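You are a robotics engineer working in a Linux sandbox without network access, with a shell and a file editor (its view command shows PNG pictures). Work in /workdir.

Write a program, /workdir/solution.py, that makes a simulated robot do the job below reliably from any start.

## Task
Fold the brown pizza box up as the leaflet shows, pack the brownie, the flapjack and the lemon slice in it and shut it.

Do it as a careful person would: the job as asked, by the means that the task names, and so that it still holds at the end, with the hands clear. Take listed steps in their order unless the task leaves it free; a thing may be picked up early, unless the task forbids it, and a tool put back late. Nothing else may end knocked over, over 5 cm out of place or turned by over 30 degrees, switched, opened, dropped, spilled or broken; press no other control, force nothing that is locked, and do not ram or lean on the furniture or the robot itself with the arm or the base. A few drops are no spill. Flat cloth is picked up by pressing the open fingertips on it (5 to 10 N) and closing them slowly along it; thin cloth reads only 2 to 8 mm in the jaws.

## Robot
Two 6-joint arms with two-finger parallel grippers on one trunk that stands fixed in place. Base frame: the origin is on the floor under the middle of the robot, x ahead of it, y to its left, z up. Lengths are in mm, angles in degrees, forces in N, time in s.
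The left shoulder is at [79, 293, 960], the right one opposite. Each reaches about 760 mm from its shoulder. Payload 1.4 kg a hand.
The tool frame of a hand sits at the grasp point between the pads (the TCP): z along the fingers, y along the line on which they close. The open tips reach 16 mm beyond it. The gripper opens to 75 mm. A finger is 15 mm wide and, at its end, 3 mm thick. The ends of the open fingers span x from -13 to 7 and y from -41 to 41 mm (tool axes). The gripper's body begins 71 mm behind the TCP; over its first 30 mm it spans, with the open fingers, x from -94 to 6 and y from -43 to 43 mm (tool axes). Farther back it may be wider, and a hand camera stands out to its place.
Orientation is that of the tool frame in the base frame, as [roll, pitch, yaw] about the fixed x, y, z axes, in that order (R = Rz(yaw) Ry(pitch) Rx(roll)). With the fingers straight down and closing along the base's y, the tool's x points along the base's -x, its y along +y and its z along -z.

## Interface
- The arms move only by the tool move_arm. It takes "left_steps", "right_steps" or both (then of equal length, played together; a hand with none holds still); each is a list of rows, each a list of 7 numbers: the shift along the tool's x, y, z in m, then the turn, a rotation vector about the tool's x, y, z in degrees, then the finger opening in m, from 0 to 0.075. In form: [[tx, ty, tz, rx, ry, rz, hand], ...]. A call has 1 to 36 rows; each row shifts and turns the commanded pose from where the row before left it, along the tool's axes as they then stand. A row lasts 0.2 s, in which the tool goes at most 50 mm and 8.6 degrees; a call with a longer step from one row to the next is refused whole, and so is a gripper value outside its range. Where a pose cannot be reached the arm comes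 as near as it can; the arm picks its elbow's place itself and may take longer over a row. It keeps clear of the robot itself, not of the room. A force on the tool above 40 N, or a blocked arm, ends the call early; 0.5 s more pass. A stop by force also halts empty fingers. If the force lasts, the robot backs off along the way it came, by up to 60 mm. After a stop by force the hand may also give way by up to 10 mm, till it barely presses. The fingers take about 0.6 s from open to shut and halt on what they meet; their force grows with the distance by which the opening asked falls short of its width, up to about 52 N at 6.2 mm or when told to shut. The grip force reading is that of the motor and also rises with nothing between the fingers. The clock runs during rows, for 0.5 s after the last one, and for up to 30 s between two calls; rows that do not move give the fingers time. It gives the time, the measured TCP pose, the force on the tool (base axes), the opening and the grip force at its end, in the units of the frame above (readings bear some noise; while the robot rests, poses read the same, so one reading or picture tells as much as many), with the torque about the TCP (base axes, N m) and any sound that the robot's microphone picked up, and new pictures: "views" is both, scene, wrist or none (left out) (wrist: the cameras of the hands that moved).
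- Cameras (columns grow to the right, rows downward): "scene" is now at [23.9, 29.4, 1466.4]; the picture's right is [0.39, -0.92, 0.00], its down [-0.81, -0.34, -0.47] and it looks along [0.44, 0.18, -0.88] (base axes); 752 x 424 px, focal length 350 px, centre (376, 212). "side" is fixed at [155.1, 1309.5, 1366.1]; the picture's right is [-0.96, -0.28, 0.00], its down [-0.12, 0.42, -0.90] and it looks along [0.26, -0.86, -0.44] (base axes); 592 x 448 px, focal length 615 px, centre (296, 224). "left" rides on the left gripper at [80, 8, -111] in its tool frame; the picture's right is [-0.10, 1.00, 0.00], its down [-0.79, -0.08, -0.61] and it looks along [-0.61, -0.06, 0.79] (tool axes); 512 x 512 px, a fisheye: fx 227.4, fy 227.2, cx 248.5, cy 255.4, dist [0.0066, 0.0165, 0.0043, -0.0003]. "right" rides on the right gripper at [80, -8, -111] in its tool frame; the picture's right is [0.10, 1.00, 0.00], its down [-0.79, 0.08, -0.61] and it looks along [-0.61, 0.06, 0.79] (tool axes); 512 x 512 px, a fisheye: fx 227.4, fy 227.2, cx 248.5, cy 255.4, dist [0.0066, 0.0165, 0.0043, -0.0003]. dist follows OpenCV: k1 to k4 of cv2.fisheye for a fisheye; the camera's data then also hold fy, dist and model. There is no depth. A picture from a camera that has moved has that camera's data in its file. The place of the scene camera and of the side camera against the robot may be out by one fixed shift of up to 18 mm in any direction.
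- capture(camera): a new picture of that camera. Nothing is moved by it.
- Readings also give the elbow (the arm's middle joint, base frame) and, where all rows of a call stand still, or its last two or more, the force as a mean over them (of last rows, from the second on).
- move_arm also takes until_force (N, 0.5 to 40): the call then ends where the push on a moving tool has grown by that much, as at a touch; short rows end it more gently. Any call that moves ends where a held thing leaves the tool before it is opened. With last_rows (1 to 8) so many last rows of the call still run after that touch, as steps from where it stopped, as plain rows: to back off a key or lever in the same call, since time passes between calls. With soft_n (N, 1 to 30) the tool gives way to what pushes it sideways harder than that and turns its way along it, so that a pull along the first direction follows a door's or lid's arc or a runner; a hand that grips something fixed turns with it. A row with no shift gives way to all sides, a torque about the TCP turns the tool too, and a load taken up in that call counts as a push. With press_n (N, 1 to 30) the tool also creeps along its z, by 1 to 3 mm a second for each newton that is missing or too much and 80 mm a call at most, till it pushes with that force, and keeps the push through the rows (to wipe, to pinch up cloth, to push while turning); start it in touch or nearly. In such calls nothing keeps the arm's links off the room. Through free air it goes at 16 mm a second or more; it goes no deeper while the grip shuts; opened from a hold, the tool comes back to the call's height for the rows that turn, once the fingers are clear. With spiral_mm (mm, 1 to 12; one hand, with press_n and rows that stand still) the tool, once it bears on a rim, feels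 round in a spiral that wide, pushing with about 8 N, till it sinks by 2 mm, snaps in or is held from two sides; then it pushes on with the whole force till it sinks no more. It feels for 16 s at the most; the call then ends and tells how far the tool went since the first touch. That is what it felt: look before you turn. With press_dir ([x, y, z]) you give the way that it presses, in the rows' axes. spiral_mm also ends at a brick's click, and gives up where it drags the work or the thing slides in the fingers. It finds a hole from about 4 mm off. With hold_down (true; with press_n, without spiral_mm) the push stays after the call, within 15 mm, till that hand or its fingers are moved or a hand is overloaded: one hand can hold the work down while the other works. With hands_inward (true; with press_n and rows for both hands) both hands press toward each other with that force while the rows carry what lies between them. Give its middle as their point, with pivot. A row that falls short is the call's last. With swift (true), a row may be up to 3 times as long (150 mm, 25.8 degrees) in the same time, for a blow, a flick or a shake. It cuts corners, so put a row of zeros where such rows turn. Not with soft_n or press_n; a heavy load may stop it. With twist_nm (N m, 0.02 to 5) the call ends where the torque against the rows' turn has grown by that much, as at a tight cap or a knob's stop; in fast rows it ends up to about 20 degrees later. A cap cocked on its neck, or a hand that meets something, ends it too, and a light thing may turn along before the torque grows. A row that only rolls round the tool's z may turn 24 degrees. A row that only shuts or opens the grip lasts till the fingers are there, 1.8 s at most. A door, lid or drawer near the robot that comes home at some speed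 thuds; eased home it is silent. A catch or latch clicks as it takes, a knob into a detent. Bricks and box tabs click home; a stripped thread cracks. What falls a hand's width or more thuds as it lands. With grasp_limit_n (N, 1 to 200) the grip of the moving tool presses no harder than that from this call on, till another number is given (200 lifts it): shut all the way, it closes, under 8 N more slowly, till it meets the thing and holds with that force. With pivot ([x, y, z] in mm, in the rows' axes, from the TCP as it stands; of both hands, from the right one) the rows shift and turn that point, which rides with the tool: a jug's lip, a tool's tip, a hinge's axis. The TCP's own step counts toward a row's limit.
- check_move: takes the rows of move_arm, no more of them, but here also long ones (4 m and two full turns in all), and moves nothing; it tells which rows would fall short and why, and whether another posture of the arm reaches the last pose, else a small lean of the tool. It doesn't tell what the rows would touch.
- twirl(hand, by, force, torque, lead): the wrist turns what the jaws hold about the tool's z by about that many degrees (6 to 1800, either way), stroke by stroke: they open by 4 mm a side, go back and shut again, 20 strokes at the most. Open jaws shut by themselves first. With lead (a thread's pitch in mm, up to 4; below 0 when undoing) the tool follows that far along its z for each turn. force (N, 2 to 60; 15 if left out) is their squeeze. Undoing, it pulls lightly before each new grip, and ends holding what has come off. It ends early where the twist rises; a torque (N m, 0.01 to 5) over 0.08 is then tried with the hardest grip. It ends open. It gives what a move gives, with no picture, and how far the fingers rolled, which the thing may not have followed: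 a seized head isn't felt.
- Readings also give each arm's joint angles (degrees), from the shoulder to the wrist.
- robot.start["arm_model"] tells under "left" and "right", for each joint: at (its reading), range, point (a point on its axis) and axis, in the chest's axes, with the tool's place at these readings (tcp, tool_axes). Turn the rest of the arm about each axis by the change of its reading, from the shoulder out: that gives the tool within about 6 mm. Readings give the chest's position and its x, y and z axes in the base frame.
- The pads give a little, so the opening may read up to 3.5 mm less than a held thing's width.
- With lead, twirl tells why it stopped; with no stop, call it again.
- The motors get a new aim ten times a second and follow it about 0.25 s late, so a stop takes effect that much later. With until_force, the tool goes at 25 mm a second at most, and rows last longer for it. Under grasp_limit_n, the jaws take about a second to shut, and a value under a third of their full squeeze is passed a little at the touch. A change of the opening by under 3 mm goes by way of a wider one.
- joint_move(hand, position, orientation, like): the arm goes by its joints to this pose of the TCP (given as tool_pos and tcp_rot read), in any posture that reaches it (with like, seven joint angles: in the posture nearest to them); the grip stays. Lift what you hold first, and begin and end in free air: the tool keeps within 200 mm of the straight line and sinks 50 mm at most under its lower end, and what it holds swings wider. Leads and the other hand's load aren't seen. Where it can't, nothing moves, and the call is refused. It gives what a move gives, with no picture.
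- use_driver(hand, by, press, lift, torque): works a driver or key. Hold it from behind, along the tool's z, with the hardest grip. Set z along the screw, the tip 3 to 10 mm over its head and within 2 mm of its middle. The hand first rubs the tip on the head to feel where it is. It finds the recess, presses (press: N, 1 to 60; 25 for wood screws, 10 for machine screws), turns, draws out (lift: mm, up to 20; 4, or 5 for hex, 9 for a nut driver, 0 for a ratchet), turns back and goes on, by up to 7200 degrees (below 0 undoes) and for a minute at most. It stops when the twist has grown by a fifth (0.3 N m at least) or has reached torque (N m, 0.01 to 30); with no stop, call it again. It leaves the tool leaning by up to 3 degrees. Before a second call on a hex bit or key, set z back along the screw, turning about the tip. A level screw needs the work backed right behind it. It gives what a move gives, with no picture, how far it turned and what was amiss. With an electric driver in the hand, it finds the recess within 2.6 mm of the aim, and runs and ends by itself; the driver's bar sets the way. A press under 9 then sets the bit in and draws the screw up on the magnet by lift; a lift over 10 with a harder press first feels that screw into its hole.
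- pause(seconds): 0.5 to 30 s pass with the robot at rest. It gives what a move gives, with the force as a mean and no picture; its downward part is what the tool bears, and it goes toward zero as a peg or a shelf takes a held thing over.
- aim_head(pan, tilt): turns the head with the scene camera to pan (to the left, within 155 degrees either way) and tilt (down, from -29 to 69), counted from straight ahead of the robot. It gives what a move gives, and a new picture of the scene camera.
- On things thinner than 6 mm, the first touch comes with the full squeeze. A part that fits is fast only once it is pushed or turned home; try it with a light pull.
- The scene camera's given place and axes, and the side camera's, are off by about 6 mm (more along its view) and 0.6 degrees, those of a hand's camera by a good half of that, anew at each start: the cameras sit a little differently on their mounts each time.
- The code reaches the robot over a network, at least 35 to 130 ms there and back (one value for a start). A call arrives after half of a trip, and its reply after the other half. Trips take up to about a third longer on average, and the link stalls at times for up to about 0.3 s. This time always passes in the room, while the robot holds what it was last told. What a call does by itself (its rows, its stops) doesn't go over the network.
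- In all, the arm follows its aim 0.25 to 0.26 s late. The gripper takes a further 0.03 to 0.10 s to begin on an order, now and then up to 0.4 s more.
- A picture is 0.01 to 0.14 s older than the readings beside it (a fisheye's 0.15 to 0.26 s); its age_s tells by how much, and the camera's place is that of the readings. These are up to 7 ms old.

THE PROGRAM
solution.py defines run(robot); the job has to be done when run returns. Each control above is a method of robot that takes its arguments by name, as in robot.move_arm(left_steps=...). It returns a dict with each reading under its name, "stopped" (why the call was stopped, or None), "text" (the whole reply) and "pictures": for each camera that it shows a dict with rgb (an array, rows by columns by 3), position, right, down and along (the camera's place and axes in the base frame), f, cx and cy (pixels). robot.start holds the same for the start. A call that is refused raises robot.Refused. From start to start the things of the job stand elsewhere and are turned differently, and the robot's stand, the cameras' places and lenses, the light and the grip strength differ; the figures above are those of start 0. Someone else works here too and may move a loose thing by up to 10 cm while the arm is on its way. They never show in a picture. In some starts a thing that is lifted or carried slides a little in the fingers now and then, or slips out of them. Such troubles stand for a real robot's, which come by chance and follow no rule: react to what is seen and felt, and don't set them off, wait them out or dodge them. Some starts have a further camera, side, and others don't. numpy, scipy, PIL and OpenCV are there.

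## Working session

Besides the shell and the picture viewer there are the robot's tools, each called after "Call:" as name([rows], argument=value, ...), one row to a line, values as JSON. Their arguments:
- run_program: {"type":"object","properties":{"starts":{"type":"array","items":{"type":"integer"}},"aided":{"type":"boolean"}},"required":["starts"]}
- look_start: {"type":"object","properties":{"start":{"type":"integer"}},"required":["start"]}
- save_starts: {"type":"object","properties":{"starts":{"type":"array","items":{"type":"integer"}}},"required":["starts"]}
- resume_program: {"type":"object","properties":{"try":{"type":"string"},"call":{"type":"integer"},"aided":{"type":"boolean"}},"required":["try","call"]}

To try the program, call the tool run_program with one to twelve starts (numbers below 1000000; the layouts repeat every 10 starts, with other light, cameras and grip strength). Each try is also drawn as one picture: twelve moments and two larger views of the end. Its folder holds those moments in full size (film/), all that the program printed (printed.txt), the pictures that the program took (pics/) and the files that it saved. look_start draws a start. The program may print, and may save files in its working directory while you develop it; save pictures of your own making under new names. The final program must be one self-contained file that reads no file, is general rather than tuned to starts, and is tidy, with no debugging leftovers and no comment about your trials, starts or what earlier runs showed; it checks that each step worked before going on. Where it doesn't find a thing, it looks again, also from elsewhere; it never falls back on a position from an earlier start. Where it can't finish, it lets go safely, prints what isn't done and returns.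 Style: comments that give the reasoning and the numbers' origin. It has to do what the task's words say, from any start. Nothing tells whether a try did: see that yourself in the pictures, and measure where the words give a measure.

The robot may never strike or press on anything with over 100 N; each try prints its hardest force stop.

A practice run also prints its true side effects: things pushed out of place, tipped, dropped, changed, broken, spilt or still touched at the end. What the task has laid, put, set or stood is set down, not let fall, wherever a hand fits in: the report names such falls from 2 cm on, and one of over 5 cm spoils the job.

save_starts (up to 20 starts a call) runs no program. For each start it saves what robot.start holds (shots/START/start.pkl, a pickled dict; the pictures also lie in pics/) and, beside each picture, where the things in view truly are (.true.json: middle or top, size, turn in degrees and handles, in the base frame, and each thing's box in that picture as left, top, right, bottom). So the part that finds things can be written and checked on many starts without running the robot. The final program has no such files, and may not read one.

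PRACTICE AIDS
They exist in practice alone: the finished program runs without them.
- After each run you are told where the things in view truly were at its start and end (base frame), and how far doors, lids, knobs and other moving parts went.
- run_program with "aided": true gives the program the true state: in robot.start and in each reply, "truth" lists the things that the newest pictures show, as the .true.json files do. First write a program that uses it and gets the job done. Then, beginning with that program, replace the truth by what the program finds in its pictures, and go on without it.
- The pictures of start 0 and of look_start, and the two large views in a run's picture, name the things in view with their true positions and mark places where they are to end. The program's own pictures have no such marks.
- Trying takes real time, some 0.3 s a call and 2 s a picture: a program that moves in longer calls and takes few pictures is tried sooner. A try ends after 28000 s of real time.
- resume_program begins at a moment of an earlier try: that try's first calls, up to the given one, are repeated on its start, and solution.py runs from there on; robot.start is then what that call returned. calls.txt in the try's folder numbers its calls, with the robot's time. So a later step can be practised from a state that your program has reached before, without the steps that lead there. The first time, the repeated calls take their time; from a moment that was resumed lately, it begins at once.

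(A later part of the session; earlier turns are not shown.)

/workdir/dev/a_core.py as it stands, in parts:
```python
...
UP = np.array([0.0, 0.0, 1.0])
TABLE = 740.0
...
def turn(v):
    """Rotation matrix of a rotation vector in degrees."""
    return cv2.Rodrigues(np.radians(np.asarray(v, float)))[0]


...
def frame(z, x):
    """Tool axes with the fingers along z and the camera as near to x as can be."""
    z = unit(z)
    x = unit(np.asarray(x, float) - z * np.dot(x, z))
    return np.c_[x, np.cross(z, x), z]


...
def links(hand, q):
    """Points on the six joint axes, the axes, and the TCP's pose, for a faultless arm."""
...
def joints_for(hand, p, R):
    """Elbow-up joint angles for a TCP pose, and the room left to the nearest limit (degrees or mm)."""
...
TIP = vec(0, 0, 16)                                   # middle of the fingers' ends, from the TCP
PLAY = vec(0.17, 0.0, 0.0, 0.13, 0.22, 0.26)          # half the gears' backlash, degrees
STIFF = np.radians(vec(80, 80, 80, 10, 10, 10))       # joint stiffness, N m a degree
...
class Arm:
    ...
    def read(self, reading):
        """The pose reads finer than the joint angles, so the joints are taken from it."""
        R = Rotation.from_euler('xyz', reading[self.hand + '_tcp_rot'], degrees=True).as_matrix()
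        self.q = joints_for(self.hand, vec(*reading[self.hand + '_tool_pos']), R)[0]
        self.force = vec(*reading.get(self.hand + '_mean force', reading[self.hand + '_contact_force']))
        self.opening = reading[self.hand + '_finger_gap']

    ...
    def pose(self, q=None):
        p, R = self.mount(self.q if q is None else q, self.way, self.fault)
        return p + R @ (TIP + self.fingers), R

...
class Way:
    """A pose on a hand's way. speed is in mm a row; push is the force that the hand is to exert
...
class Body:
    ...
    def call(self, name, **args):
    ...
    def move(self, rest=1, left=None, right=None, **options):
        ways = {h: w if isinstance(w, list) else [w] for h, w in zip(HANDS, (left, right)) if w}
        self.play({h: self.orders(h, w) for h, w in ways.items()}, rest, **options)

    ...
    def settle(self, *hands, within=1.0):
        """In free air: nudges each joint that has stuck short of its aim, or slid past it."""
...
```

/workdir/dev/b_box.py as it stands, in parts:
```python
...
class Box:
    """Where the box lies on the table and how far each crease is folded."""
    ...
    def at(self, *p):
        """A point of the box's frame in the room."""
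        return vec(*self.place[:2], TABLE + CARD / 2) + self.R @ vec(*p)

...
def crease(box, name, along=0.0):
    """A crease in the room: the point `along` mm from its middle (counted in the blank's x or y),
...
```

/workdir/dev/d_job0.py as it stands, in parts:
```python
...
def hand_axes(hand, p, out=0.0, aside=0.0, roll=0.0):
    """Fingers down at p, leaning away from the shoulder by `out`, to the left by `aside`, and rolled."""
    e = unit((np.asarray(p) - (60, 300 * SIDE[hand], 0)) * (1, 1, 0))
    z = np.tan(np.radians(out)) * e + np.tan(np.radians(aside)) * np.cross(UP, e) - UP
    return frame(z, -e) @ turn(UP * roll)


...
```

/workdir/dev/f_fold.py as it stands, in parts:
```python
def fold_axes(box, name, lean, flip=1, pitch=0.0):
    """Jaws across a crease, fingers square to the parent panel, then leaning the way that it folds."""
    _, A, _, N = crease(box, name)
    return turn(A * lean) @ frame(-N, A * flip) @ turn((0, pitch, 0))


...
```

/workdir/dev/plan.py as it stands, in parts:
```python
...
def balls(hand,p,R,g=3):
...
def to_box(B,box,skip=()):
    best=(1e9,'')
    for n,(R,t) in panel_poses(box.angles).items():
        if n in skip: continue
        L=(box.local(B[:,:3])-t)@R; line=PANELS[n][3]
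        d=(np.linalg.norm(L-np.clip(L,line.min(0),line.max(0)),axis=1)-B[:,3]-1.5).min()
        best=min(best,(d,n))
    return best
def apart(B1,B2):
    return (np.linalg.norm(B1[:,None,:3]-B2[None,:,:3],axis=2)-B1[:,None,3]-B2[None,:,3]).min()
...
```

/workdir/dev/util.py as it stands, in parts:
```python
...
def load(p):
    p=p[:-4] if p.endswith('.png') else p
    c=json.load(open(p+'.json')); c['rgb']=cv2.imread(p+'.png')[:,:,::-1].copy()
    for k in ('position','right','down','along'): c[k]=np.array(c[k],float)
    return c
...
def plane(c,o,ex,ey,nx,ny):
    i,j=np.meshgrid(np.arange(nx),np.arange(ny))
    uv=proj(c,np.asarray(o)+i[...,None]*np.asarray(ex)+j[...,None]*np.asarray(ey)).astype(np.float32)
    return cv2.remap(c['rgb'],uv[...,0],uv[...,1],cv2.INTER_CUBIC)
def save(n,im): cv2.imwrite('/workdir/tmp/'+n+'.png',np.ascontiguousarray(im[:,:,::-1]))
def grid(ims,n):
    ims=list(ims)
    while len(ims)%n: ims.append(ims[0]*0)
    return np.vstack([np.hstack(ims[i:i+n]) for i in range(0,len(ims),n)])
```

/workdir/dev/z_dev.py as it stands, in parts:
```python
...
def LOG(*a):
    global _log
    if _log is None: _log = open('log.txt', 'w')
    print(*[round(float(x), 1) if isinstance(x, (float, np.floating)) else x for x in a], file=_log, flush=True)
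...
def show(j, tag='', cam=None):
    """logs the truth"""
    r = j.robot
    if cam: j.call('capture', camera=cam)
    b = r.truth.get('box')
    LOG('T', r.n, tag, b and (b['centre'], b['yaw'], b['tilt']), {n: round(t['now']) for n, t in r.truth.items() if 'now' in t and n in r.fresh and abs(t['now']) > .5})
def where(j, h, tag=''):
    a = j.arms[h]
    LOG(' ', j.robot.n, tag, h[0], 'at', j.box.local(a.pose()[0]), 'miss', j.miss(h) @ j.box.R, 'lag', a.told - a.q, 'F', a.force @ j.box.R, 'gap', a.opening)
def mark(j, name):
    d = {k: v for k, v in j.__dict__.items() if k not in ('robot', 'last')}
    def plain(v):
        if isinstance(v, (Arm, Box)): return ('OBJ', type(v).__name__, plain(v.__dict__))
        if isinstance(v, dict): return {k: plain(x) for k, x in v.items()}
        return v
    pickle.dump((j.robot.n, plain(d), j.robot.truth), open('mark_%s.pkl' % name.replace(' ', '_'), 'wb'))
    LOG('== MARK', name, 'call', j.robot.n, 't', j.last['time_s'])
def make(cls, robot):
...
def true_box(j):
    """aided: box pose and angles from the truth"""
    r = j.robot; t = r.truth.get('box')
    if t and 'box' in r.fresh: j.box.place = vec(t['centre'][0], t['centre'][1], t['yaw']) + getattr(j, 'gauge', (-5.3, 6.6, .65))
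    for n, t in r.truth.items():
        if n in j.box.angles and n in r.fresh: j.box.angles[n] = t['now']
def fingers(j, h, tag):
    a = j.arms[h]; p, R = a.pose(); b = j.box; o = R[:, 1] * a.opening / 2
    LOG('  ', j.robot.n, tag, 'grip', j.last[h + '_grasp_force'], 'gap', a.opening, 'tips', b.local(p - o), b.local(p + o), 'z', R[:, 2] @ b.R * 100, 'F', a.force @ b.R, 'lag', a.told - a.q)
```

```bash
cd /workdir; ./lg 180
```

```text
T 82 start ([328.0, 155.0, 741.0], -15.0, 0) {'side+': 13}
 87 press grip 0.1 gap 74.5 tips [76.4 19.1 6.] [150.9 18.8 2.8] z [-4.3 -0.4 -99.9] F [-2.8 -0.2 7.3] lag [-0.3 2.2 0.6 -2.8 -2.3 -0.7]
 88 pinch grip 5.0 gap 58.0 tips [89.3 17.4 2.2] [147.3 16.8 2.1] z [-0.1 -1.3 -100.] F [4. -1. 10.1] lag [0. 2.5 2.2 0. -2. 0.6]
 89 17 grip 0.0 gap 27.3 tips [79.2 18.1 1.8] [105.5 18. 9.1] z [26.9 -0.4 -96.3] F [3.4 -0.7 8.5] lag [0. 2. 2. 3.4 -1.8 1.2]
T 91 set ([314.0, 158.0, 741.0], -17.0, 0) {'side+': 9, 'wing+': 1}
 96 press grip 0.0 gap 74.8 tips [75.7 20.1 3.5] [150.5 19.9 0.1] z [-4.6 0. -99.9] F [-2.5 -0.6 6.] lag [-0.3 1.7 0.5 -2.3 -2.3 -0.8]
 97 pinch grip 4.4 gap 64.2 tips [81.6 18.2 2.1] [145.8 17.7 0.8] z [-2.1 -1. -100.] F [3.7 -0.3 9.9] lag [-0. 2.1 1.9 -1.2 -1.7 0.4]
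 98 17 grip 0.0 gap 37.1 tips [78.2 18.2 2.] [113.9 18.2 12.] z [27. -0.7 -96.3] F [3.3 -0.2 7.2] lag [0.1 1.9 1.6 3. -1.5 1.3]
T 100 set ([301.0, 161.0, 741.0], -17.0, 0) {'side+': 13, 'wing+': 1}
 105 press grip 0.1 gap 74.9 tips [73.7 19.5 3.7] [148.5 19.3 0.2] z [-4.7 0.1 -99.9] F [-2.2 1. 5.4] lag [-0.4 1.7 0.2 -2.3 -2.4 -0.9]
 106 pinch grip 6.8 gap 63.5 tips [79.6 18.1 1.9] [143.1 17.7 0.] z [-2.9 -0.9 -100.] F [5.1 -0.8 9.8] lag [-0. 1.8 2. -1.7 -1.7 0.4]
 107 17 grip 4.3 gap 49.5 tips [73.9 17.1 2.] [121.5 16.8 15.6] z [27.5 -1.1 -96.1] F [3.9 -0.2 7.2] lag [0.1 1.8 2. 2.9 -1.4 1.6]
T 108 up ([283.0, 168.0, 741.0], -19.0, 0) {'side+': 22, 'wing+': 1}
 109 28 grip 0.1 gap 30.1 tips [66.9 18.6 1.3] [94.1 18.7 14.2] z [42.9 -1.1 -90.3] F [2.7 -0. 7.7] lag [0.1 2.2 1.5 5.1 -1.5 1.3]
T 111 set ([261.0, 173.0, 742.0], -19.0, 0) {'side+': 12, 'wing+': 1}
== MARK b call 111 t 168.7
 116 down grip 0.0 gap 74.8 tips [74.5 20.5 1.8] [149.3 20.5 1.3] z [-0.7 -0.2 -100.] F [2.6 -1.1 5.8] lag [-0.3 0.9 1.2 -0.2 -1.5 -0.6]
 117 shut grip 55.9 gap 17.3 tips [102.1 17.2 21.5] [119.4 17. 22.7] z [7. -0.7 -99.8] F [2.2 1.2 15.5] lag [0.4 3. 2.6 -1.3 -2.3 1.3]
T 118 shut ([248.0, 177.0, 741.0], -20.0, 0) {'side+': 42, 'wing+': 1}
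== MARK c call 118 t 183.4
 119 20 grip 56.5 gap 15.8 tips [93.2 18.3 27.7] [107.8 18.3 33.8] z [38.4 1.2 -92.3] F [-6.4 0.2 29.1] lag [-0.2 4.8 2.4 -3.8 -1.7 0.5]
torque [-0.13, 1.43, -0.18]
 # 120 ['stops so far: 1, the hardest at 50 N', 'stopped in row 3 (left hand): the force on the tool passed its limit at 50 N (the readings are from after the stop); the commande
```

```bash
cd /workdir/dev; cat > e.py <<'E'
def run(robot):
    j = make(Folder, robot); b = j.box; h = 'left'; arm = j.arms[h]; name = 'side+'
    for a in j.arms.values(): a.read(robot.start) if a.hand == h else 0
    arm.told, arm.aim, arm.aim_q, arm.push = arm.q.copy(), arm.pose(), arm.q.copy(), np.zeros(6)
    p, R = arm.aim
    j.move(left=[Way(p + 5 * UP, R, 60), Way(p + 70 * UP, R, 75)]); show(j, 'start', 'left'); true_box(j)
    C, A, O, N = crease(b, name, 20)
    def way(lean, gap, r=10, out=0, **k):
        return Way(C + turn(A * lean) @ (N * r + O * out), fold_axes(b, name, lean, -1), gap, **k)
    j.move(left=[way(0, 75, 70, 22), way(0, 75, 12, 22, speed=10)]); j.settle(h)
    j.move(left=[way(0, 75, 0, 22, speed=4), way(0, 75, 1, 22, push=-8 * UP)]); fingers(j, h, 'down')
    j.move(left=[way(0, g, 1.5, max(g / 2 - 14, 0), push=-8 * UP) for g in (65, 55, 45, 35, 28)], rest=3); fingers(j, h, 'half'); show(j, 'half', h)
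    j.move(left=[way(0, g, 3, 0) for g in (20, 10, 0)], rest=3); fingers(j, h, 'shut'); show(j, 'shut', h)
    mark(j, 'c')
    for lean in (20, 40, 20, 40, 60, 45, 60):
        j.move(left=[way(lean, 0, 4)], rest=3); fingers(j, h, lean); LOG('torque', j.last['left_torque'], 'extra lag', arm.told - arm.q - arm.way * (PLAY + arm.drag[0]))
    show(j, 'over', h)
    j.call('pause', seconds=25)
    for lean in (30, 0, -20):
        j.move(left=[way(lean, 0, 4)], rest=3); fingers(j, h, lean); LOG('torque', j.last['left_torque'], 'extra lag', arm.told - arm.q - arm.way * (PLAY + arm.drag[0]))
    j.move(left=[way(0, 30, 3), way(0, 30, 90)], rest=3); show(j, 'set', h); true_box(j)
    mark(j, 'd')
E
python3 - <<'E'
import pickle
n,d,t=pickle.load(open('/workdir/runs/028_start4/mark_c.pkl','rb')); pickle.dump((120,d,t),open('/workdir/runs/028_start4/mark_e.pkl','wb'))
E
../mk -r 028 e f_fold.py e.py
```

```text
resume 028_start4 call 120
```

Call:
resume_program(try="028_start4", call=120, aided=true)

```text
start 4: the program crashed; ended at 209 s after 15 calls; force stops 1, the hardest at 50 N; side effects: bake box is still touched; bake box right side is still touched; picture: runs/029_start4/film.png
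truly, at the start (base frame, mm): brown pizza box middle [389.0, 133.0, 741.0], turned -11.0 degrees; brownie middle [327.0, -165.0, 750.0], turned 137.0 degrees; brown pizza box inside top [389.0, 135.0, 743.0], turned -11.0 degrees; flapjack middle [475.0, -177.0, 750.0], turned 128.0 degrees; lemon slice middle [594.0, -144.0, 750.0], turned 126.0 degrees; brown pizza box left side middle [273.0, 156.0, 741.0], turned to 0.0 degrees (shut 90.0, open 0.0); brown pizza box back wall middle [412.0, 254.0, 741.0], turned to -0.0 degrees (shut 90.0, open 0.0); brown pizza box left back ear middle [296.0, 276.0, 741.0], turned to 0.0 degrees (shut 90.0, open 0.0); brown pizza box right side middle [505.0, 110.0, 741.0], turned to 0.0 degrees (shut 90.0, open 0.0); brown pizza box front wall middle [365.0, 12.0, 741.0], turned to -0.0 degrees (shut 90.0, open 0.0); brown pizza box left front ear middle [249.0, 35.0, 741.0], turned to -0.0 degrees (shut 90.0, open 0.0); brown pizza box right back ear middle [528.0, 230.0, 741.0], turned to 0.0 degrees (shut 90.0, open 0.0); brown pizza box wall top middle [359.0, -17.0, 741.0], turned to -0.0 degrees (shut 90.0, open 0.0); brown pizza box lid middle [435.0, 370.0, 741.0], turned to 0.0 degrees (shut 90.0, open 0.0); brown pizza box left lid wing middle [330.0, 394.0, 741.0], turned to 0.0 degrees (shut 90.0, open 0.0); brown pizza box inner wall middle [353.0, -46.0, 741.0], turned to -0.0 degrees (shut 90.0, open 0.0)
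truly, at the end (base frame, mm): brown pizza box middle [249.0, 184.0, 742.0], turned -22.0 degrees; brownie middle [327.0, -165.0, 750.0], turned 137.0 degrees; brown pizza box inside top [250.0, 185.0, 743.0], turned -22.0 degrees; flapjack middle [475.0, -177.0, 750.0], turned 128.0 degrees; lemon slice middle [594.0, -144.0, 750.0], turned 126.0 degrees; brown pizza box right side middle [320.0, 154.0, 765.0], turned to 122.9 degrees (shut 90.0, open 0.0); brown pizza box right back ear middle [367.0, 268.0, 765.0], turned to 0.1 degrees (shut 90.0, open 0.0); brown pizza box back wall middle [296.0, 298.0, 742.0], turned to 0.1 degrees (shut 90.0, open 0.0); brown pizza box right front ear middle [274.0, 41.0, 764.0], turned to -0.0 degrees (shut 90.0, open 0.0); brown pizza box front wall middle [202.0, 70.0, 741.0], turned to 0.0 degrees (shut 90.0, open 0.0); brown pizza box wall top middle [191.0, 42.0, 741.0], turned to -0.0 degrees (shut 90.0, open 0.0); brown pizza box left side middle [140.0, 229.0, 740.0], turned to 0.0 degrees (shut 90.0, open 0.0); brown pizza box right lid wing middle [442.0, 369.0, 744.0], turned to 0.6 degrees (shut 90.0, open 0.0); brown pizza box left back ear middle [187.0, 342.0, 741.0], turned to 0.2 degrees (shut 90.0, open 0.0); brown pizza box inner wall middle [180.0, 15.0, 741.0], turned to -0.0 degrees (shut 90.0, open 0.0); brown pizza box lid middle [341.0, 407.0, 742.0], turned to -0.0 degrees (shut 90.0, open 0.0)
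truly, parts that move: brown pizza box left side turns from 90 (shut) to 0 (open) degrees: 0 at the start, 0 to 0.1 on the way, 0 at the end; brown pizza box back wall turns from 90 (shut) to 0 (open) degrees: -0 at the start, -0 to 1.7 on the way, 0.1 at the end; brown pizza box left back ear turns from 90 (shut) to 0 (open) degrees: 0 at the start, 0 to 0.4 on the way, 0.2 at the end; brown pizza box right side turns from 90 (shut) to 0 (open) degrees: 0 at the start, 0 to 122.9 on the way, 122.9 at the end; brown pizza box front wall turns from 90 (shut) to 0 (open) degrees: -0 at the start, -0 to 0.3 on the way, 0 at the end; brown pizza box left front ear turns from 90 (shut) to 0 (open) degrees: -0 at the start, -0 to -0 on the way, -0 at the end; brown pizza box right back ear turns from 90 (shut) to 0 (open) degrees: 0 at the start, 0 to 0.1 on the way, 0.1 at the end; brown pizza box wall top turns from 90 (shut) to 0 (open) degrees: -0 at the start, -0.1 to -0 on the way, -0 at the end
Traceback (most recent call last):
  File "solution.py", line 713, in run
    j.move(left=[way(lean, 0, 4)], rest=3); fingers(j, h, lean); LOG('torque', j.last['left_torque'], 'extra lag', arm.told - arm.q - arm.way * (PLAY + arm.drag[0]))
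    ~~~~~~^^^^^^^^^^^^^^^^^^^^^^^^^^^^^^^^
  File "solution.py", line 235, in move
    self.play({h: self.orders(h, w) for h, w in ways.items()}, rest, **options)
                  ~~~~~~~~~~~^^^^^^
  File "solution.py", line 211, in orders
    out.append((arm.order(p, R, push0 + (w.push - push0) * t), gap0 + (gap - gap0) * t))
                ~~~~~~~~~^^^^^^^^^^^^^^^^^^^^^^^^^^^^^^^^^^^^
  File "solution.py", line 148, in order
    raise Failed('the %s hand cannot reach %s' % (self.hand, np.round(p)))
<run_path>.Failed: the left hand cannot reach [349. 168. 743.]
```

```bash
cd /workdir; ./lg 180
```

```text
 # 121 ['stops so far: 1, the hardest at 50 N']
T 122 start ([265.0, 173.0, 742.0], -21.0, 0) {'side+': 57, 'wing+': 1}
 # 123 ['stops so far: 1, the hardest at 50 N']
 # 124 ['stops so far: 1, the hardest at 50 N']
 # 125 ['stops so far: 1, the hardest at 50 N']
 # 126 ['stops so far: 1, the hardest at 50 N']
 # 127 ['stops so far: 1, the hardest at 50 N']
 127 down grip 0.1 gap 74.7 tips [60.8 22.3 2.3] [135.4 21.8 -1.9] z [-5.6 2. -99.8] F [1.8 -1.7 13.9] lag [0.3 1.3 1.2 -2.6 -0.8 1.]
 # 128 ['stops so far: 1, the hardest at 50 N']
 128 half grip 0.0 gap 28.4 tips [73.3 21.6 1.5] [101.7 21.4 1.] z [-2. 1. -100.] F [5.4 0.5 9.3] lag [0.7 -0. 1.9 -2.1 -0.8 1.4]
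T 129 half ([269.0, 171.0, 741.0], -21.0, 0) {'side+': 80, 'wing+': 1}
 # 130 ['stops so far: 1, the hardest at 50 N']
 130 shut grip 55.8 gap 1.9 tips [71.8 23.2 2.5] [73.7 23.2 2.4] z [-7.3 1.4 -99.7] F [2.3 0.1 1.2] lag [0.7 -1.7 0.1 -3.1 1.2 1.4]
T 131 shut ([247.0, 181.0, 741.0], -21.0, 0) {'side+': 85, 'wing+': 1}
== MARK c call 131 t 201.4
 # 132 ['stops so far: 1, the hardest at 50 N']
 132 20 grip 55.6 gap 1.9 tips [62.9 24.3 1.8] [64.7 24.3 2.3] z [24.1 1.2 -97.] F [2.6 -0.4 5.5] lag [0.8 -0. 0.5 -8.1 2.1 1.7]
torque [0.3, 0.63, -0.09] extra lag [0.2 1.5 -0.4 -7.2 1.2 0.7]
 # 133 ['stops so far: 1, the hardest at 50 N']
 133 40 grip 56.0 gap 2.7 tips [61.3 24.4 1.1] [63.5 24.4 2.7] z [57.3 1.5 -81.9] F [-6.3 1.2 31.6] lag [0. 6.3 -1.4 -9. 1.4 0.3]
torque [0.21, 2.91, -0.29] extra lag [-0.6 4.8 -2.3 -8.1 0.5 -0.7]
 # 134 ['stops so far: 1, the hardest at 50 N']
 134 20 grip 55.8 gap 2.3 tips [77.5 26.2 2.] [79.7 26.2 2.7] z [28.9 2. -95.7] F [-3.8 -1. 8.] lag [0. 1.6 -0.5 -3.3 -0.9 0.]
torque [0.27, -0.02, 0.16] extra lag [0.6 0. 0.4 -4.2 0. 1.]
 # 135 ['stops so far: 1, the hardest at 50 N']
 135 40 grip 56.1 gap 2.3 tips [70.5 24.2 2.4] [72.3 24.1 3.8] z [59.8 1.5 -80.1] F [0.9 1.8 12.8] lag [0.3 4.8 -0.8 -6.2 1. 1.]
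torque [0.35, 1.13, -0.09] extra lag [-0.3 3.2 -1.7 -5.3 0.1 0.]
```

```bash
cd /workdir/dev; cat > o7.py <<'E'
from util import *
import os
ims=[]
for s in range(10):
    acc=None
    for cam in ('side','scene'):
        f=f'/workdir/shots/{s}/pics/000_{cam}'
        if not os.path.exists(f+'.png'): continue
        c=load(f); im=plane(c,(900,950,740),(0,-4,0),(-4,0,0),380,200).astype(float)
        im=im/np.percentile(im,98)*255
        if cam=='scene' and acc is not None: acc[:,120:]=np.where(im[:,120:].sum(2,keepdims=True)>0,im[:,120:],acc[:,120:])
        else: acc=im
    im=acc.clip(0,255).astype(np.uint8).copy()
    for y in (600,300,0,-300): cv2.line(im,((950-y)//4,0),((950-y)//4,200),(255,0,0),1)
    for x in (650,300): cv2.line(im,(0,(900-x)//4),(380,(900-x)//4),(255,0,0),1)
    cv2.putText(im,str(s),(3,14),0,.5,(255,255,0),1); ims.append(im)
save('a',grid(ims,4))
E
python3 o7.py
```

```text
(no output)
```

View /workdir/tmp/a.png

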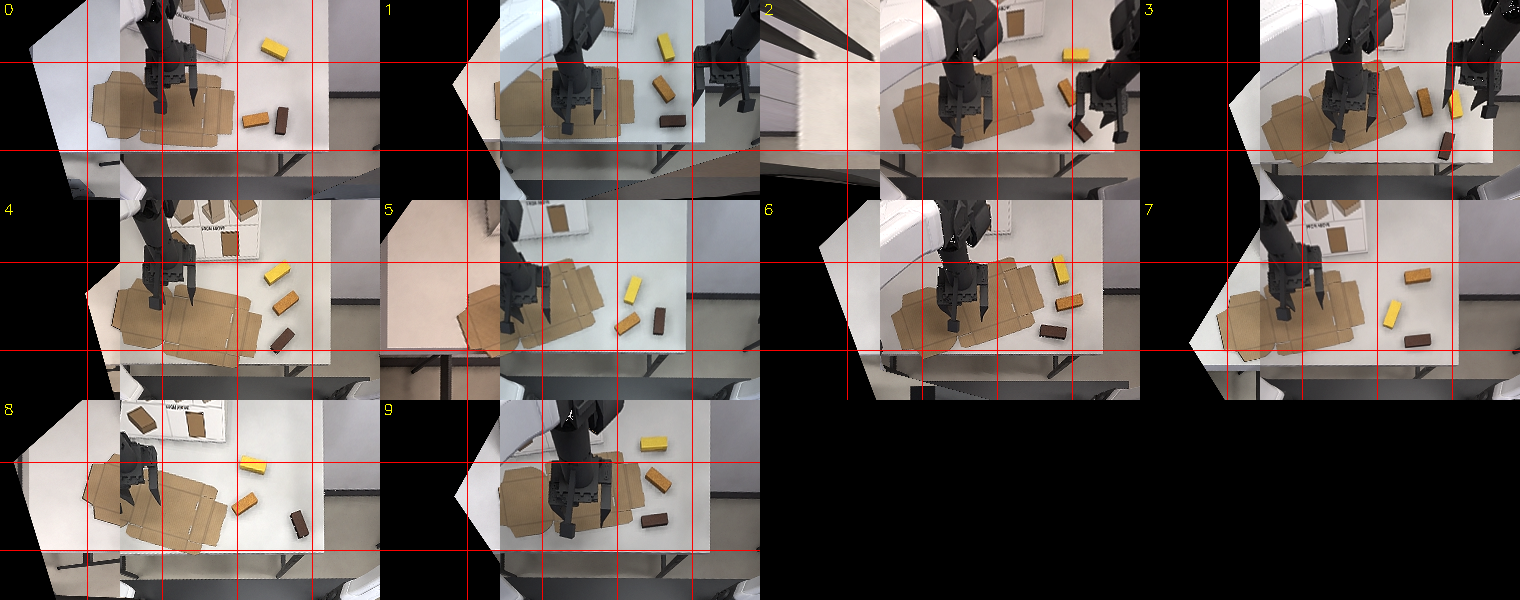

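```bash
cd /workdir/dev; cat >> plan.py <<'E'
def commanded(hand,p,R,push):
    q,_=joints_for(hand,p-R@TIP,R); P,A,tcp,ax=links(hand,q)
    q=q+np.cross(A,(p-P)/1000)@push/STIFF; _,_,tcp,ax=links(hand,q)
    return tcp+ax@TIP,ax
def plate(B):
    return (np.linalg.norm(B[:,:3]-np.clip(B[:,:3],(-100,-440,800),(163,440,850)),axis=1)-B[:,3]).min()
def path_balls(hand,path):
    """path: (p,R,gap,push)"""
    act=[];cmd=[];room=99
    for p,R,g,F in path:
        B,r,q=balls(hand,p,R,g); act.append(B); C,r2,_=balls(hand,*commanded(hand,p,R,F),g); cmd.append(C); room=min(room,r,r2+5)
    return np.vstack(act),np.vstack(cmd),room
def holders(hand,box,spots,F,boxes,leans=(0,15,25,35,45),asides=(-25,0,25),rolls=(-90,-45,0,45,90)):
    out=[]
    for X,Y in spots:
      for lean in leans:
        for aside in asides:
          for roll in rolls:
            p=box.at(X,Y,2); R=hand_axes(hand,p,lean,aside,roll)
            if joints_for(hand,p-R@TIP,R)[1]<12 or np.degrees(np.arccos(-R[2,2]))>46: continue
            a,c,room=path_balls(hand,[(p,R,0,F)])
            low=a[a[:,2]-a[:,3]<830]
            m=min(room*2,2*min(to_box(low,bx,skip=('base','front','top','inner','lid','back','flap','wing+','wing-'))[0] for bx in boxes),plate(c),3*((a[:,2]-a[:,3]).min()-TABLE))
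            if m>10: out.append((m,a,c,(X,Y,lean,aside,roll)))
    return out
def pick(works,holds):
    best=(-99,)
    for m0,a0,c0,tag0 in works:
        for m,a,c,tag in holds:
            if min(m,m0)<=best[0]: continue
            s=min(m,m0,apart(a0,a),apart(c0,c)+10)
            if s>best[0]: best=(round(s),tag0,tag)
    return best
def with_angles(box,**k):
    b=Box(*box.place); b.angles.update(box.angles); b.angles.update(k); return b
E
cat > o8.py <<'E'
exec(open('/workdir/dev/plan.py').read())
other={'left':'right','right':'left'}
def scoop(box,name,hand):
    best=(-99,)
    sg=1 if name[-1]=='+' else -1
    for s in (-60,0,60):
        C,A,O,N=crease(box,name,s); works=[]
        for flip in (1,-1):
          for pitch in (-15,0,15):
            path=[]
            for t,g,F in ((0,40,0),(0,40,7),(45,40,7),(90,30,6)):
                R=fold_axes(box,name,-8,flip,pitch); e=C+turn(A*t)@O*53-UP*t/5+(6*O if F==0 else 0)
                path.append((e-turn(A*-8)@O*g/2,R,g,-F*O))
            a,c,room=path_balls(hand,path); works.append((min(room*2,plate(c)),a,c,(s,flip,pitch)))
        if max(w[0] for w in works)<max(best[0],0): continue
        o='side'+'-+'[sg<0]
        hs=holders(other[hand],box,[(-sg*45,s),(-sg*45,s-25),(-sg*45,s+25)],-14*UP+3.5*O,[with_angles(box,**{name:90})])
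        best=max(best,pick(works,hs),key=lambda x:x[0])
    return best
def ear(box,name,hand):
    C,A,O,N=crease(box,name); C=C*(1,1,0)+UP*(TABLE+28); works=[]
    for flip in (1,-1):
        path=[]
        for t in (0,30,60,90,120,150):
            d=turn(A*t)@O; path.append((C+d*30,frame(-UP,d*flip),3,np.zeros(3)))
        qs=np.array([joints_for(hand,p-R@TIP,R)[0] for p,R,_,_ in path])
        a,c,room=path_balls(hand,path); works.append((min(room*2,plate(c)) if abs(np.diff(qs[:,5])).max()<90 else -99,a,c,(flip,)))
    if max(w[0] for w in works)<0: return (round(max(w[0] for w in works)),)
    spots=[(-65,-190),(0,-190),(65,-190),(-40,-60)] if hand=='left' else [(0,240),(0,60)]
    return pick(works,holders(other[hand],box,spots,-7*UP,[box],asides=(-20,0,20)))
for x,y,yaw in ((410,245,0),(410,245,12),(410,245,24),(410,240,35)):
    box=Box(x,y,yaw); print(x,y,yaw)
    print('  far  L',scoop(box,'side+','left'))
    box.angles['side+']=90
    print('  near L',scoop(box,'side-','left')); print('  near R',scoop(box,'side-','right'))
    box.angles['side-']=90
    for n in ('front ear+','front ear-','back ear+','back ear-'): print('  ',n,ear(box,n,'left'))
E
time python3 o8.py
```

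```text
410 245 0
  far  L (34, (-60, 1, 15), (-45, -35, 45, 0, 90))
  near L (41, (0, -1, 15), (45, -25, 45, 0, 0))
  near R (12, (-60, -1, -15), (45, -35, 25, -25, -90))
   front ear+ (22, (1,), (65, -190, 45, 0, 90))
   front ear- (33, (-1,), (65, -190, 35, 20, 0))
   back ear+ (50, (1,), (-65, -190, 0, 0, 0))
   back ear- (65, (-1,), (-65, -190, 0, 0, 90))
410 245 12
  far  L (46, (0, 1, 15), (-45, 0, 25, 0, -90))
  near L (16, (0, -1, 15), (45, -25, 45, 0, 90))
  near R (13, (-60, -1, -15), (45, -60, 25, -25, -90))
   front ear+ (4, (1,), (-40, -60, 35, -20, 0))
   front ear- (12, (-1,), (-65, -190, 45, 0, 45))
   back ear+ (65, (1,), (-65, -190, 0, 0, 90))
   back ear- (65, (-1,), (-65, -190, 0, 0, 90))
410 245 24
  far  L (52, (60, -1, -15), (-45, 85, 45, 0, 45))
  near L (5, (-60, 1, 0), (45, -85, 35, 25, 90))
  near R (22, (-60, -1, -15), (45, -35, 15, -25, 45))
   front ear+ (-14,)
   front ear- (18, (-1,), (-65, -190, 45, 0, 90))
   back ear+ (65, (1,), (-65, -190, 15, 0, 90))
   back ear- (37, (-1,), (-65, -190, 0, -20, 90))
410 240 35
  far  L (65, (60, -1, -15), (-45, 60, 35, 25, -90))
  near L (-6, (60, 1, -15), (45, 35, 45, 0, 90))
  near R (32, (-60, 1, 15), (45, -35, 35, -25, 45))
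   front ear+ (-31,)
   front ear- (7, (-1,), (-65, -190, 45, 0, 90))
   back ear+ (65, (1,), (-65, -190, 25, 20, -45))
   back ear- (1, (-1,), (-40, -60, 45, 0, 90))
real	0m9.022s
user	0m8.907s
sys	0m0.150s
```

```bash
cd /workdir/dev; wc -l *.py; cat a_core.py
```

```text
  273 a_core.py
  101 b_box.py
   19 base0.py
  140 c_see.py
   76 d_job0.py
   22 e.py
   39 f_fold.py
   27 geo.py
   54 kin.py
   15 kin0.py
   22 o1.py
   66 o2.py
   32 o3.py
   14 o4.py
   19 o5.py
   16 o6.py
   17 o7.py
   37 o8.py
   67 plan.py
   14 t1.py
   25 t2.py
   28 t3.py
   12 t4.py
   34 util.py
   68 z_dev.py
 1237 total
import cv2
import numpy as np
from scipy.ndimage import gaussian_filter, map_coordinates
from scipy.optimize import least_squares
from scipy.spatial.transform import Rotation

HANDS = ('left', 'right')
SIDE = {'left': 1.0, 'right': -1.0}
UP = np.array([0.0, 0.0, 1.0])
TABLE = 740.0


class Failed(Exception):
    """A step did not work and cannot be put right."""


# ---------------------------------------------------------------- geometry

def vec(*a):
    return np.array(a, float)


def unit(v):
    v = np.asarray(v, float)
    return v / np.linalg.norm(v)


def turn(v):
    """Rotation matrix of a rotation vector in degrees."""
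    return cv2.Rodrigues(np.radians(np.asarray(v, float)))[0]


def turn_of(R):
    return np.degrees(Rotation.from_matrix(R).as_rotvec())


def cosd(a):
    return np.cos(np.radians(a))


def sind(a):
    return np.sin(np.radians(a))


def frame(z, x):
    """Tool axes with the fingers along z and the camera as near to x as can be."""
    z = unit(z)
    x = unit(np.asarray(x, float) - z * np.dot(x, z))
    return np.c_[x, np.cross(z, x), z]


# The arm's links, from arm_model with all joints turned back to zero.
RANGE = np.array([[-148, 173], [-88, 118], [2, 175], [-88, 88], [2, 178], [-118, 118]], float)
UPPER, FORE, KINK = 264.0, np.hypot(60, 245), np.degrees(np.arctan2(60, 245))


def links(hand, q):
    """Points on the six joint axes, the axes, and the TCP's pose, for a faultless arm."""
    s = SIDE[hand]
    steps = [(60, 300 * s, 960), (20, 0, 0), (0, 0, 264), (-60, 0, 245), (0, 0, 74), (0, 0, 0)]
    axes = [(0, 0, -s), (0, 1, 0), (0, 1, 0), (0, 1, 0), (-s, 0, 0), (0, 1, 0)]
    p, R, P, A = np.zeros(3), np.eye(3), [], []
    for step, axis, angle in zip(steps, axes, q):
        p = p + R @ step
        P.append(p)
        A.append(R @ axis)
        R = R @ turn(np.multiply(axis, angle))
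    return (np.array(P), np.array(A), p + R @ (44, -166.3 * s, 0),
            R @ np.array([[1, 0, 0], [0, 0, -s], [0, s, 0]]))


def joints_for(hand, p, R):
    """Elbow-up joint angles for a TCP pose, and the room left to the nearest limit (degrees or mm)."""
    s, x, z = SIDE[hand], R[:, 0], R[:, 2]
    w = p - 166.3 * z - 44 * x - (60, 300 * s, 960)
    swing = np.arctan2(w[1], w[0])
    out = vec(np.cos(swing), np.sin(swing), 0)
    pitch = np.arctan2(z @ out, z[2]) % (2 * np.pi)
    r, h = w @ out - 20 - 74 * np.sin(pitch), w[2] - 74 * np.cos(pitch)
    bend = np.arccos(np.clip((r * r + h * h - UPPER ** 2 - FORE ** 2) / (2 * UPPER * FORE), -1, 1))
    lean = np.arctan2(r, h) - np.arctan2(FORE * np.sin(bend), UPPER + FORE * np.cos(bend))
    x0 = np.cos(pitch) * out - np.sin(pitch) * UP
    q = np.degrees([-s * swing, lean, bend, pitch - lean - bend,
                    np.arccos(np.clip(s * (z[0] * out[1] - z[1] * out[0]), -1, 1)),
                    -s * np.arctan2(np.cross(x0, x) @ z, x0 @ x)]) + vec(0, 0, KINK, -KINK, 0, 0)
    return q, min((q - RANGE[:, 0]).min(), (RANGE[:, 1] - q).min(), UPPER + FORE - np.hypot(r, h))


# ---------------------------------------------------------------- the arms

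TIP = vec(0, 0, 16)                                   # middle of the fingers' ends, from the TCP
PLAY = vec(0.17, 0.0, 0.0, 0.13, 0.22, 0.26)          # half the gears' backlash, degrees
STIFF = np.radians(vec(80, 80, 80, 10, 10, 10))       # joint stiffness, N m a degree
BASE_MIDDLE = vec(400, 0, 800)


class Arm:
    """One arm: how it differs from a faultless one, its friction, and what it was last told.

    All poses outside this class are true poses of the fingers' ends ("the tip")."""

    def __init__(self, hand, reading):
        self.hand = hand
        self.fault = np.zeros(18)      # joint zeros (6), shift and turn of the base (6) and of the camera (6)
        self.fingers = np.zeros(3)     # where the camera sees the tip, against where it should be
        self.drag = np.array([[0.4, 1.2, 1.1, 0.8, 0.7, 0.6]] * 2)   # lag by friction, going down and going up
        self.way = np.zeros(6)         # the way that each joint last went
        self.gap = 75.0
        self.read(reading)
        self.told = self.q.copy()
        self.aim = self.pose()
        self.aim_q = self.q.copy()
        self.push = np.zeros(6)

    def read(self, reading):
        """The pose reads finer than the joint angles, so the joints are taken from it."""
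        R = Rotation.from_euler('xyz', reading[self.hand + '_tcp_rot'], degrees=True).as_matrix()
        self.q = joints_for(self.hand, vec(*reading[self.hand + '_tool_pos']), R)[0]
        self.force = vec(*reading.get(self.hand + '_mean force', reading[self.hand + '_contact_force']))
        self.opening = reading[self.hand + '_finger_gap']

    def mount(self, q, way, fault):
        """True pose of the tool frame that the camera's data refer to."""
        _, _, p, R = links(self.hand, q + fault[:6] - PLAY * way)
        B = turn(fault[9:12])
        p, R = B @ (p - BASE_MIDDLE) + BASE_MIDDLE + fault[6:9], B @ R
        return p + R @ fault[12:15], R @ turn(fault[15:18])

    def pose(self, q=None):
        p, R = self.mount(self.q if q is None else q, self.way, self.fault)
        return p + R @ (TIP + self.fingers), R

    def solve(self, p, R):
        """Joint readings (backlash aside) that bring the tip to a pose, and the room left."""
        f = self.fault
        Rf = R @ turn(f[15:18]).T
        pf = p - R @ (TIP + self.fingers) - Rf @ f[12:15]
        B = turn(f[9:12])
        q, room = joints_for(self.hand, B.T @ (pf - f[6:9] - BASE_MIDDLE) + BASE_MIDDLE, B.T @ Rf)
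        q = q - f[:6]
        return q, min(room, (q - RANGE[:, 0]).min(), (RANGE[:, 1] - q).min())

    def order(self, p, R, push):
        """The joint order that brings the tip to a pose: past it by each joint's friction,
        and by the give of the soft joints under the force that the tip is to exert."""
        q, room = self.solve(p, R)
        if room < 0:
            raise Failed('the %s hand cannot reach %s' % (self.hand, np.round(p)))
        step = q - self.aim_q
        self.way = np.clip(self.way + step / 0.12, -1, 1)
        self.aim, self.aim_q, self.push = (p, R), q, push
        P, A, tcp, axes = links(self.hand, q)
        give = (np.cross(A, (tcp + axes @ TIP - P) / 1000) @ push[:3] + A @ push[3:]) / STIFF
        return q + self.way * (PLAY + np.where(self.way > 0, self.drag[1], self.drag[0])) + give

    def rows_to(self, q, gap):
        """Rows from the last order to a new one; one row, unless that would be too long."""
        _, _, p0, R0 = links(self.hand, self.told)
        _, _, p1, R1 = links(self.hand, q)
        spin = turn_of(R0.T @ R1)
        self.told, self.gap = q, gap
        return R0.T @ (p1 - p0), spin, gap


def cut_rows(shift, spin, gap, n):
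    return [[*(turn(spin * i / n).T @ shift / n / 1000), *(spin / n), gap / 1000] for i in range(n)]


class Way:
    """A pose on a hand's way. speed is in mm a row; push is the force that the hand is to exert
    (at the tip, or at the point `at`), and twist a torque on top of it.
    The tip goes there in a straight line or, if `free`, by turning each joint evenly."""

    def __init__(self, p, R, gap=None, speed=35.0, push=(0, 0, 0), at=None, twist=(0, 0, 0), free=False):
        self.p, self.R, self.gap, self.speed, self.free = vec(*p), R, gap, speed, free
        self.push = np.r_[push, vec(*twist) + (0 if at is None else np.cross(at - self.p, push) / 1000)]


class Body:
    """Moves the hands along ways given in true coordinates."""

    def __init__(self, robot):
        self.robot = robot
        self.last = robot.start
        self.arms = {h: Arm(h, robot.start) for h in HANDS}
        self.heard = ''

    def call(self, name, **args):
        reply = getattr(self.robot, name)(**args)
        if 'left_tool_pos' in reply:
            self.last = reply
            for arm in self.arms.values():
                arm.read(reply)
        self.heard += ' '.join(line for line in reply['text'].split('\n') if 'sound' in line or 'hear' in line)
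        return reply

    def orders(self, hand, ways):
        arm, out = self.arms[hand], []
        gap = arm.gap
        for w in ways:
            (p0, R0), push0, gap0 = arm.aim, arm.push, gap
            gap = gap if w.gap is None else w.gap
            spin = turn_of(R0.T @ w.R)
            n = int(np.ceil(max(np.linalg.norm(w.p - p0) / w.speed, np.linalg.norm(spin) / min(7.0, 2.5 + w.speed / 4),
                                np.linalg.norm((w.push - push0) * (1, 1, 1, 5, 5, 5)) / 3.0, abs(gap - gap0) / 25.0, 1)))
            q0, q1 = arm.aim_q, arm.solve(w.p, w.R)[0]
            for t in np.arange(1, n + 1) / n:
                p, R = p0 + (w.p - p0) * t, R0 @ turn(spin * t)
                if w.free and t < 1:
                    p, R = arm.pose(q0 + (q1 - q0) * t + PLAY * arm.way)
                out.append((arm.order(p, R, push0 + (w.push - push0) * t), gap0 + (gap - gap0) * t))
        return out

    def play(self, orders, rest=1, **options):
        """Sends joint orders as rows, both hands in step."""
        rows = {h: [] for h in orders}
        for i in range(max(len(o) for o in orders.values()) + rest):
            legs = {h: self.arms[h].rows_to(*o[min(i, len(o) - 1)]) for h, o in orders.items()}
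            n = max(int(max(np.linalg.norm(s) / 49.0, np.linalg.norm(r) / 8.4)) + 1 for s, r, _ in legs.values())
            for h in orders:
                rows[h] += cut_rows(*legs[h], n)
        total = len(next(iter(rows.values())))
        size = int(np.ceil(total / np.ceil(total / 36)))
        for i in range(0, total, size):
            reply = self.call('move_arm', **{h + '_steps': r[i:i + size] for h, r in rows.items()}, **options)
            if reply['stopped'] or 'out of reach' in reply['text']:
                for h in orders:
                    arm = self.arms[h]
                    arm.told, arm.aim, arm.aim_q, arm.push = arm.q.copy(), arm.pose(), arm.q.copy(), np.zeros(6)
                raise Failed('a move was cut short: %s' % (reply['stopped'] or [
                    line for line in reply['text'].split('\n') if 'out of reach' in line]))

    def move(self, rest=1, left=None, right=None, **options):
        ways = {h: w if isinstance(w, list) else [w] for h, w in zip(HANDS, (left, right)) if w}
        self.play({h: self.orders(h, w) for h, w in ways.items()}, rest, **options)

    def miss(self, hand):
        arm = self.arms[hand]
        return arm.pose()[0] - arm.aim[0]

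    def settle(self, *hands, within=1.0):
        """In free air: nudges each joint that has stuck short of its aim, or slid past it."""
        for _ in range(3):
            orders = {}
            for h in hands:
                arm = self.arms[h]
                if np.linalg.norm(self.miss(h)) < within:
                    continue
                left = arm.aim_q + PLAY * arm.way - arm.q
                q = arm.told.copy()
                for j in np.nonzero(abs(left) > 0.06)[0]:
                    s = np.sign(left[j])
                    if (arm.told[j] - arm.q[j]) * s > 0.6 * arm.drag[int(s > 0), j]:
                        q[j] += left[j]
                    else:
                        q[j] = arm.aim_q[j] + s * (PLAY[j] + 0.9 * arm.drag[int(s > 0), j])
                    arm.way[j] = s
                orders[h] = [(q, arm.gap)]
            if not orders:
                return
            before = {h: self.arms[h].q.copy() for h in orders}
            self.play(orders, rest=0)
            for h in orders:
                self.learn_drag(h, before[h], 0.08)

    def learn_drag(self, hand, before, least):
        """A joint that has just crept toward its order lags it by exactly its friction."""
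        arm = self.arms[hand]
        for j in range(6):
            s = np.sign(arm.q[j] - before[j])
            lag = (arm.told[j] - arm.q[j]) * s
            if abs(arm.q[j] - before[j]) > least and s == arm.way[j] and 0 < lag < 2.5:
                arm.drag[int(s > 0), j] += 0.35 * (lag - arm.drag[int(s > 0), j])
```

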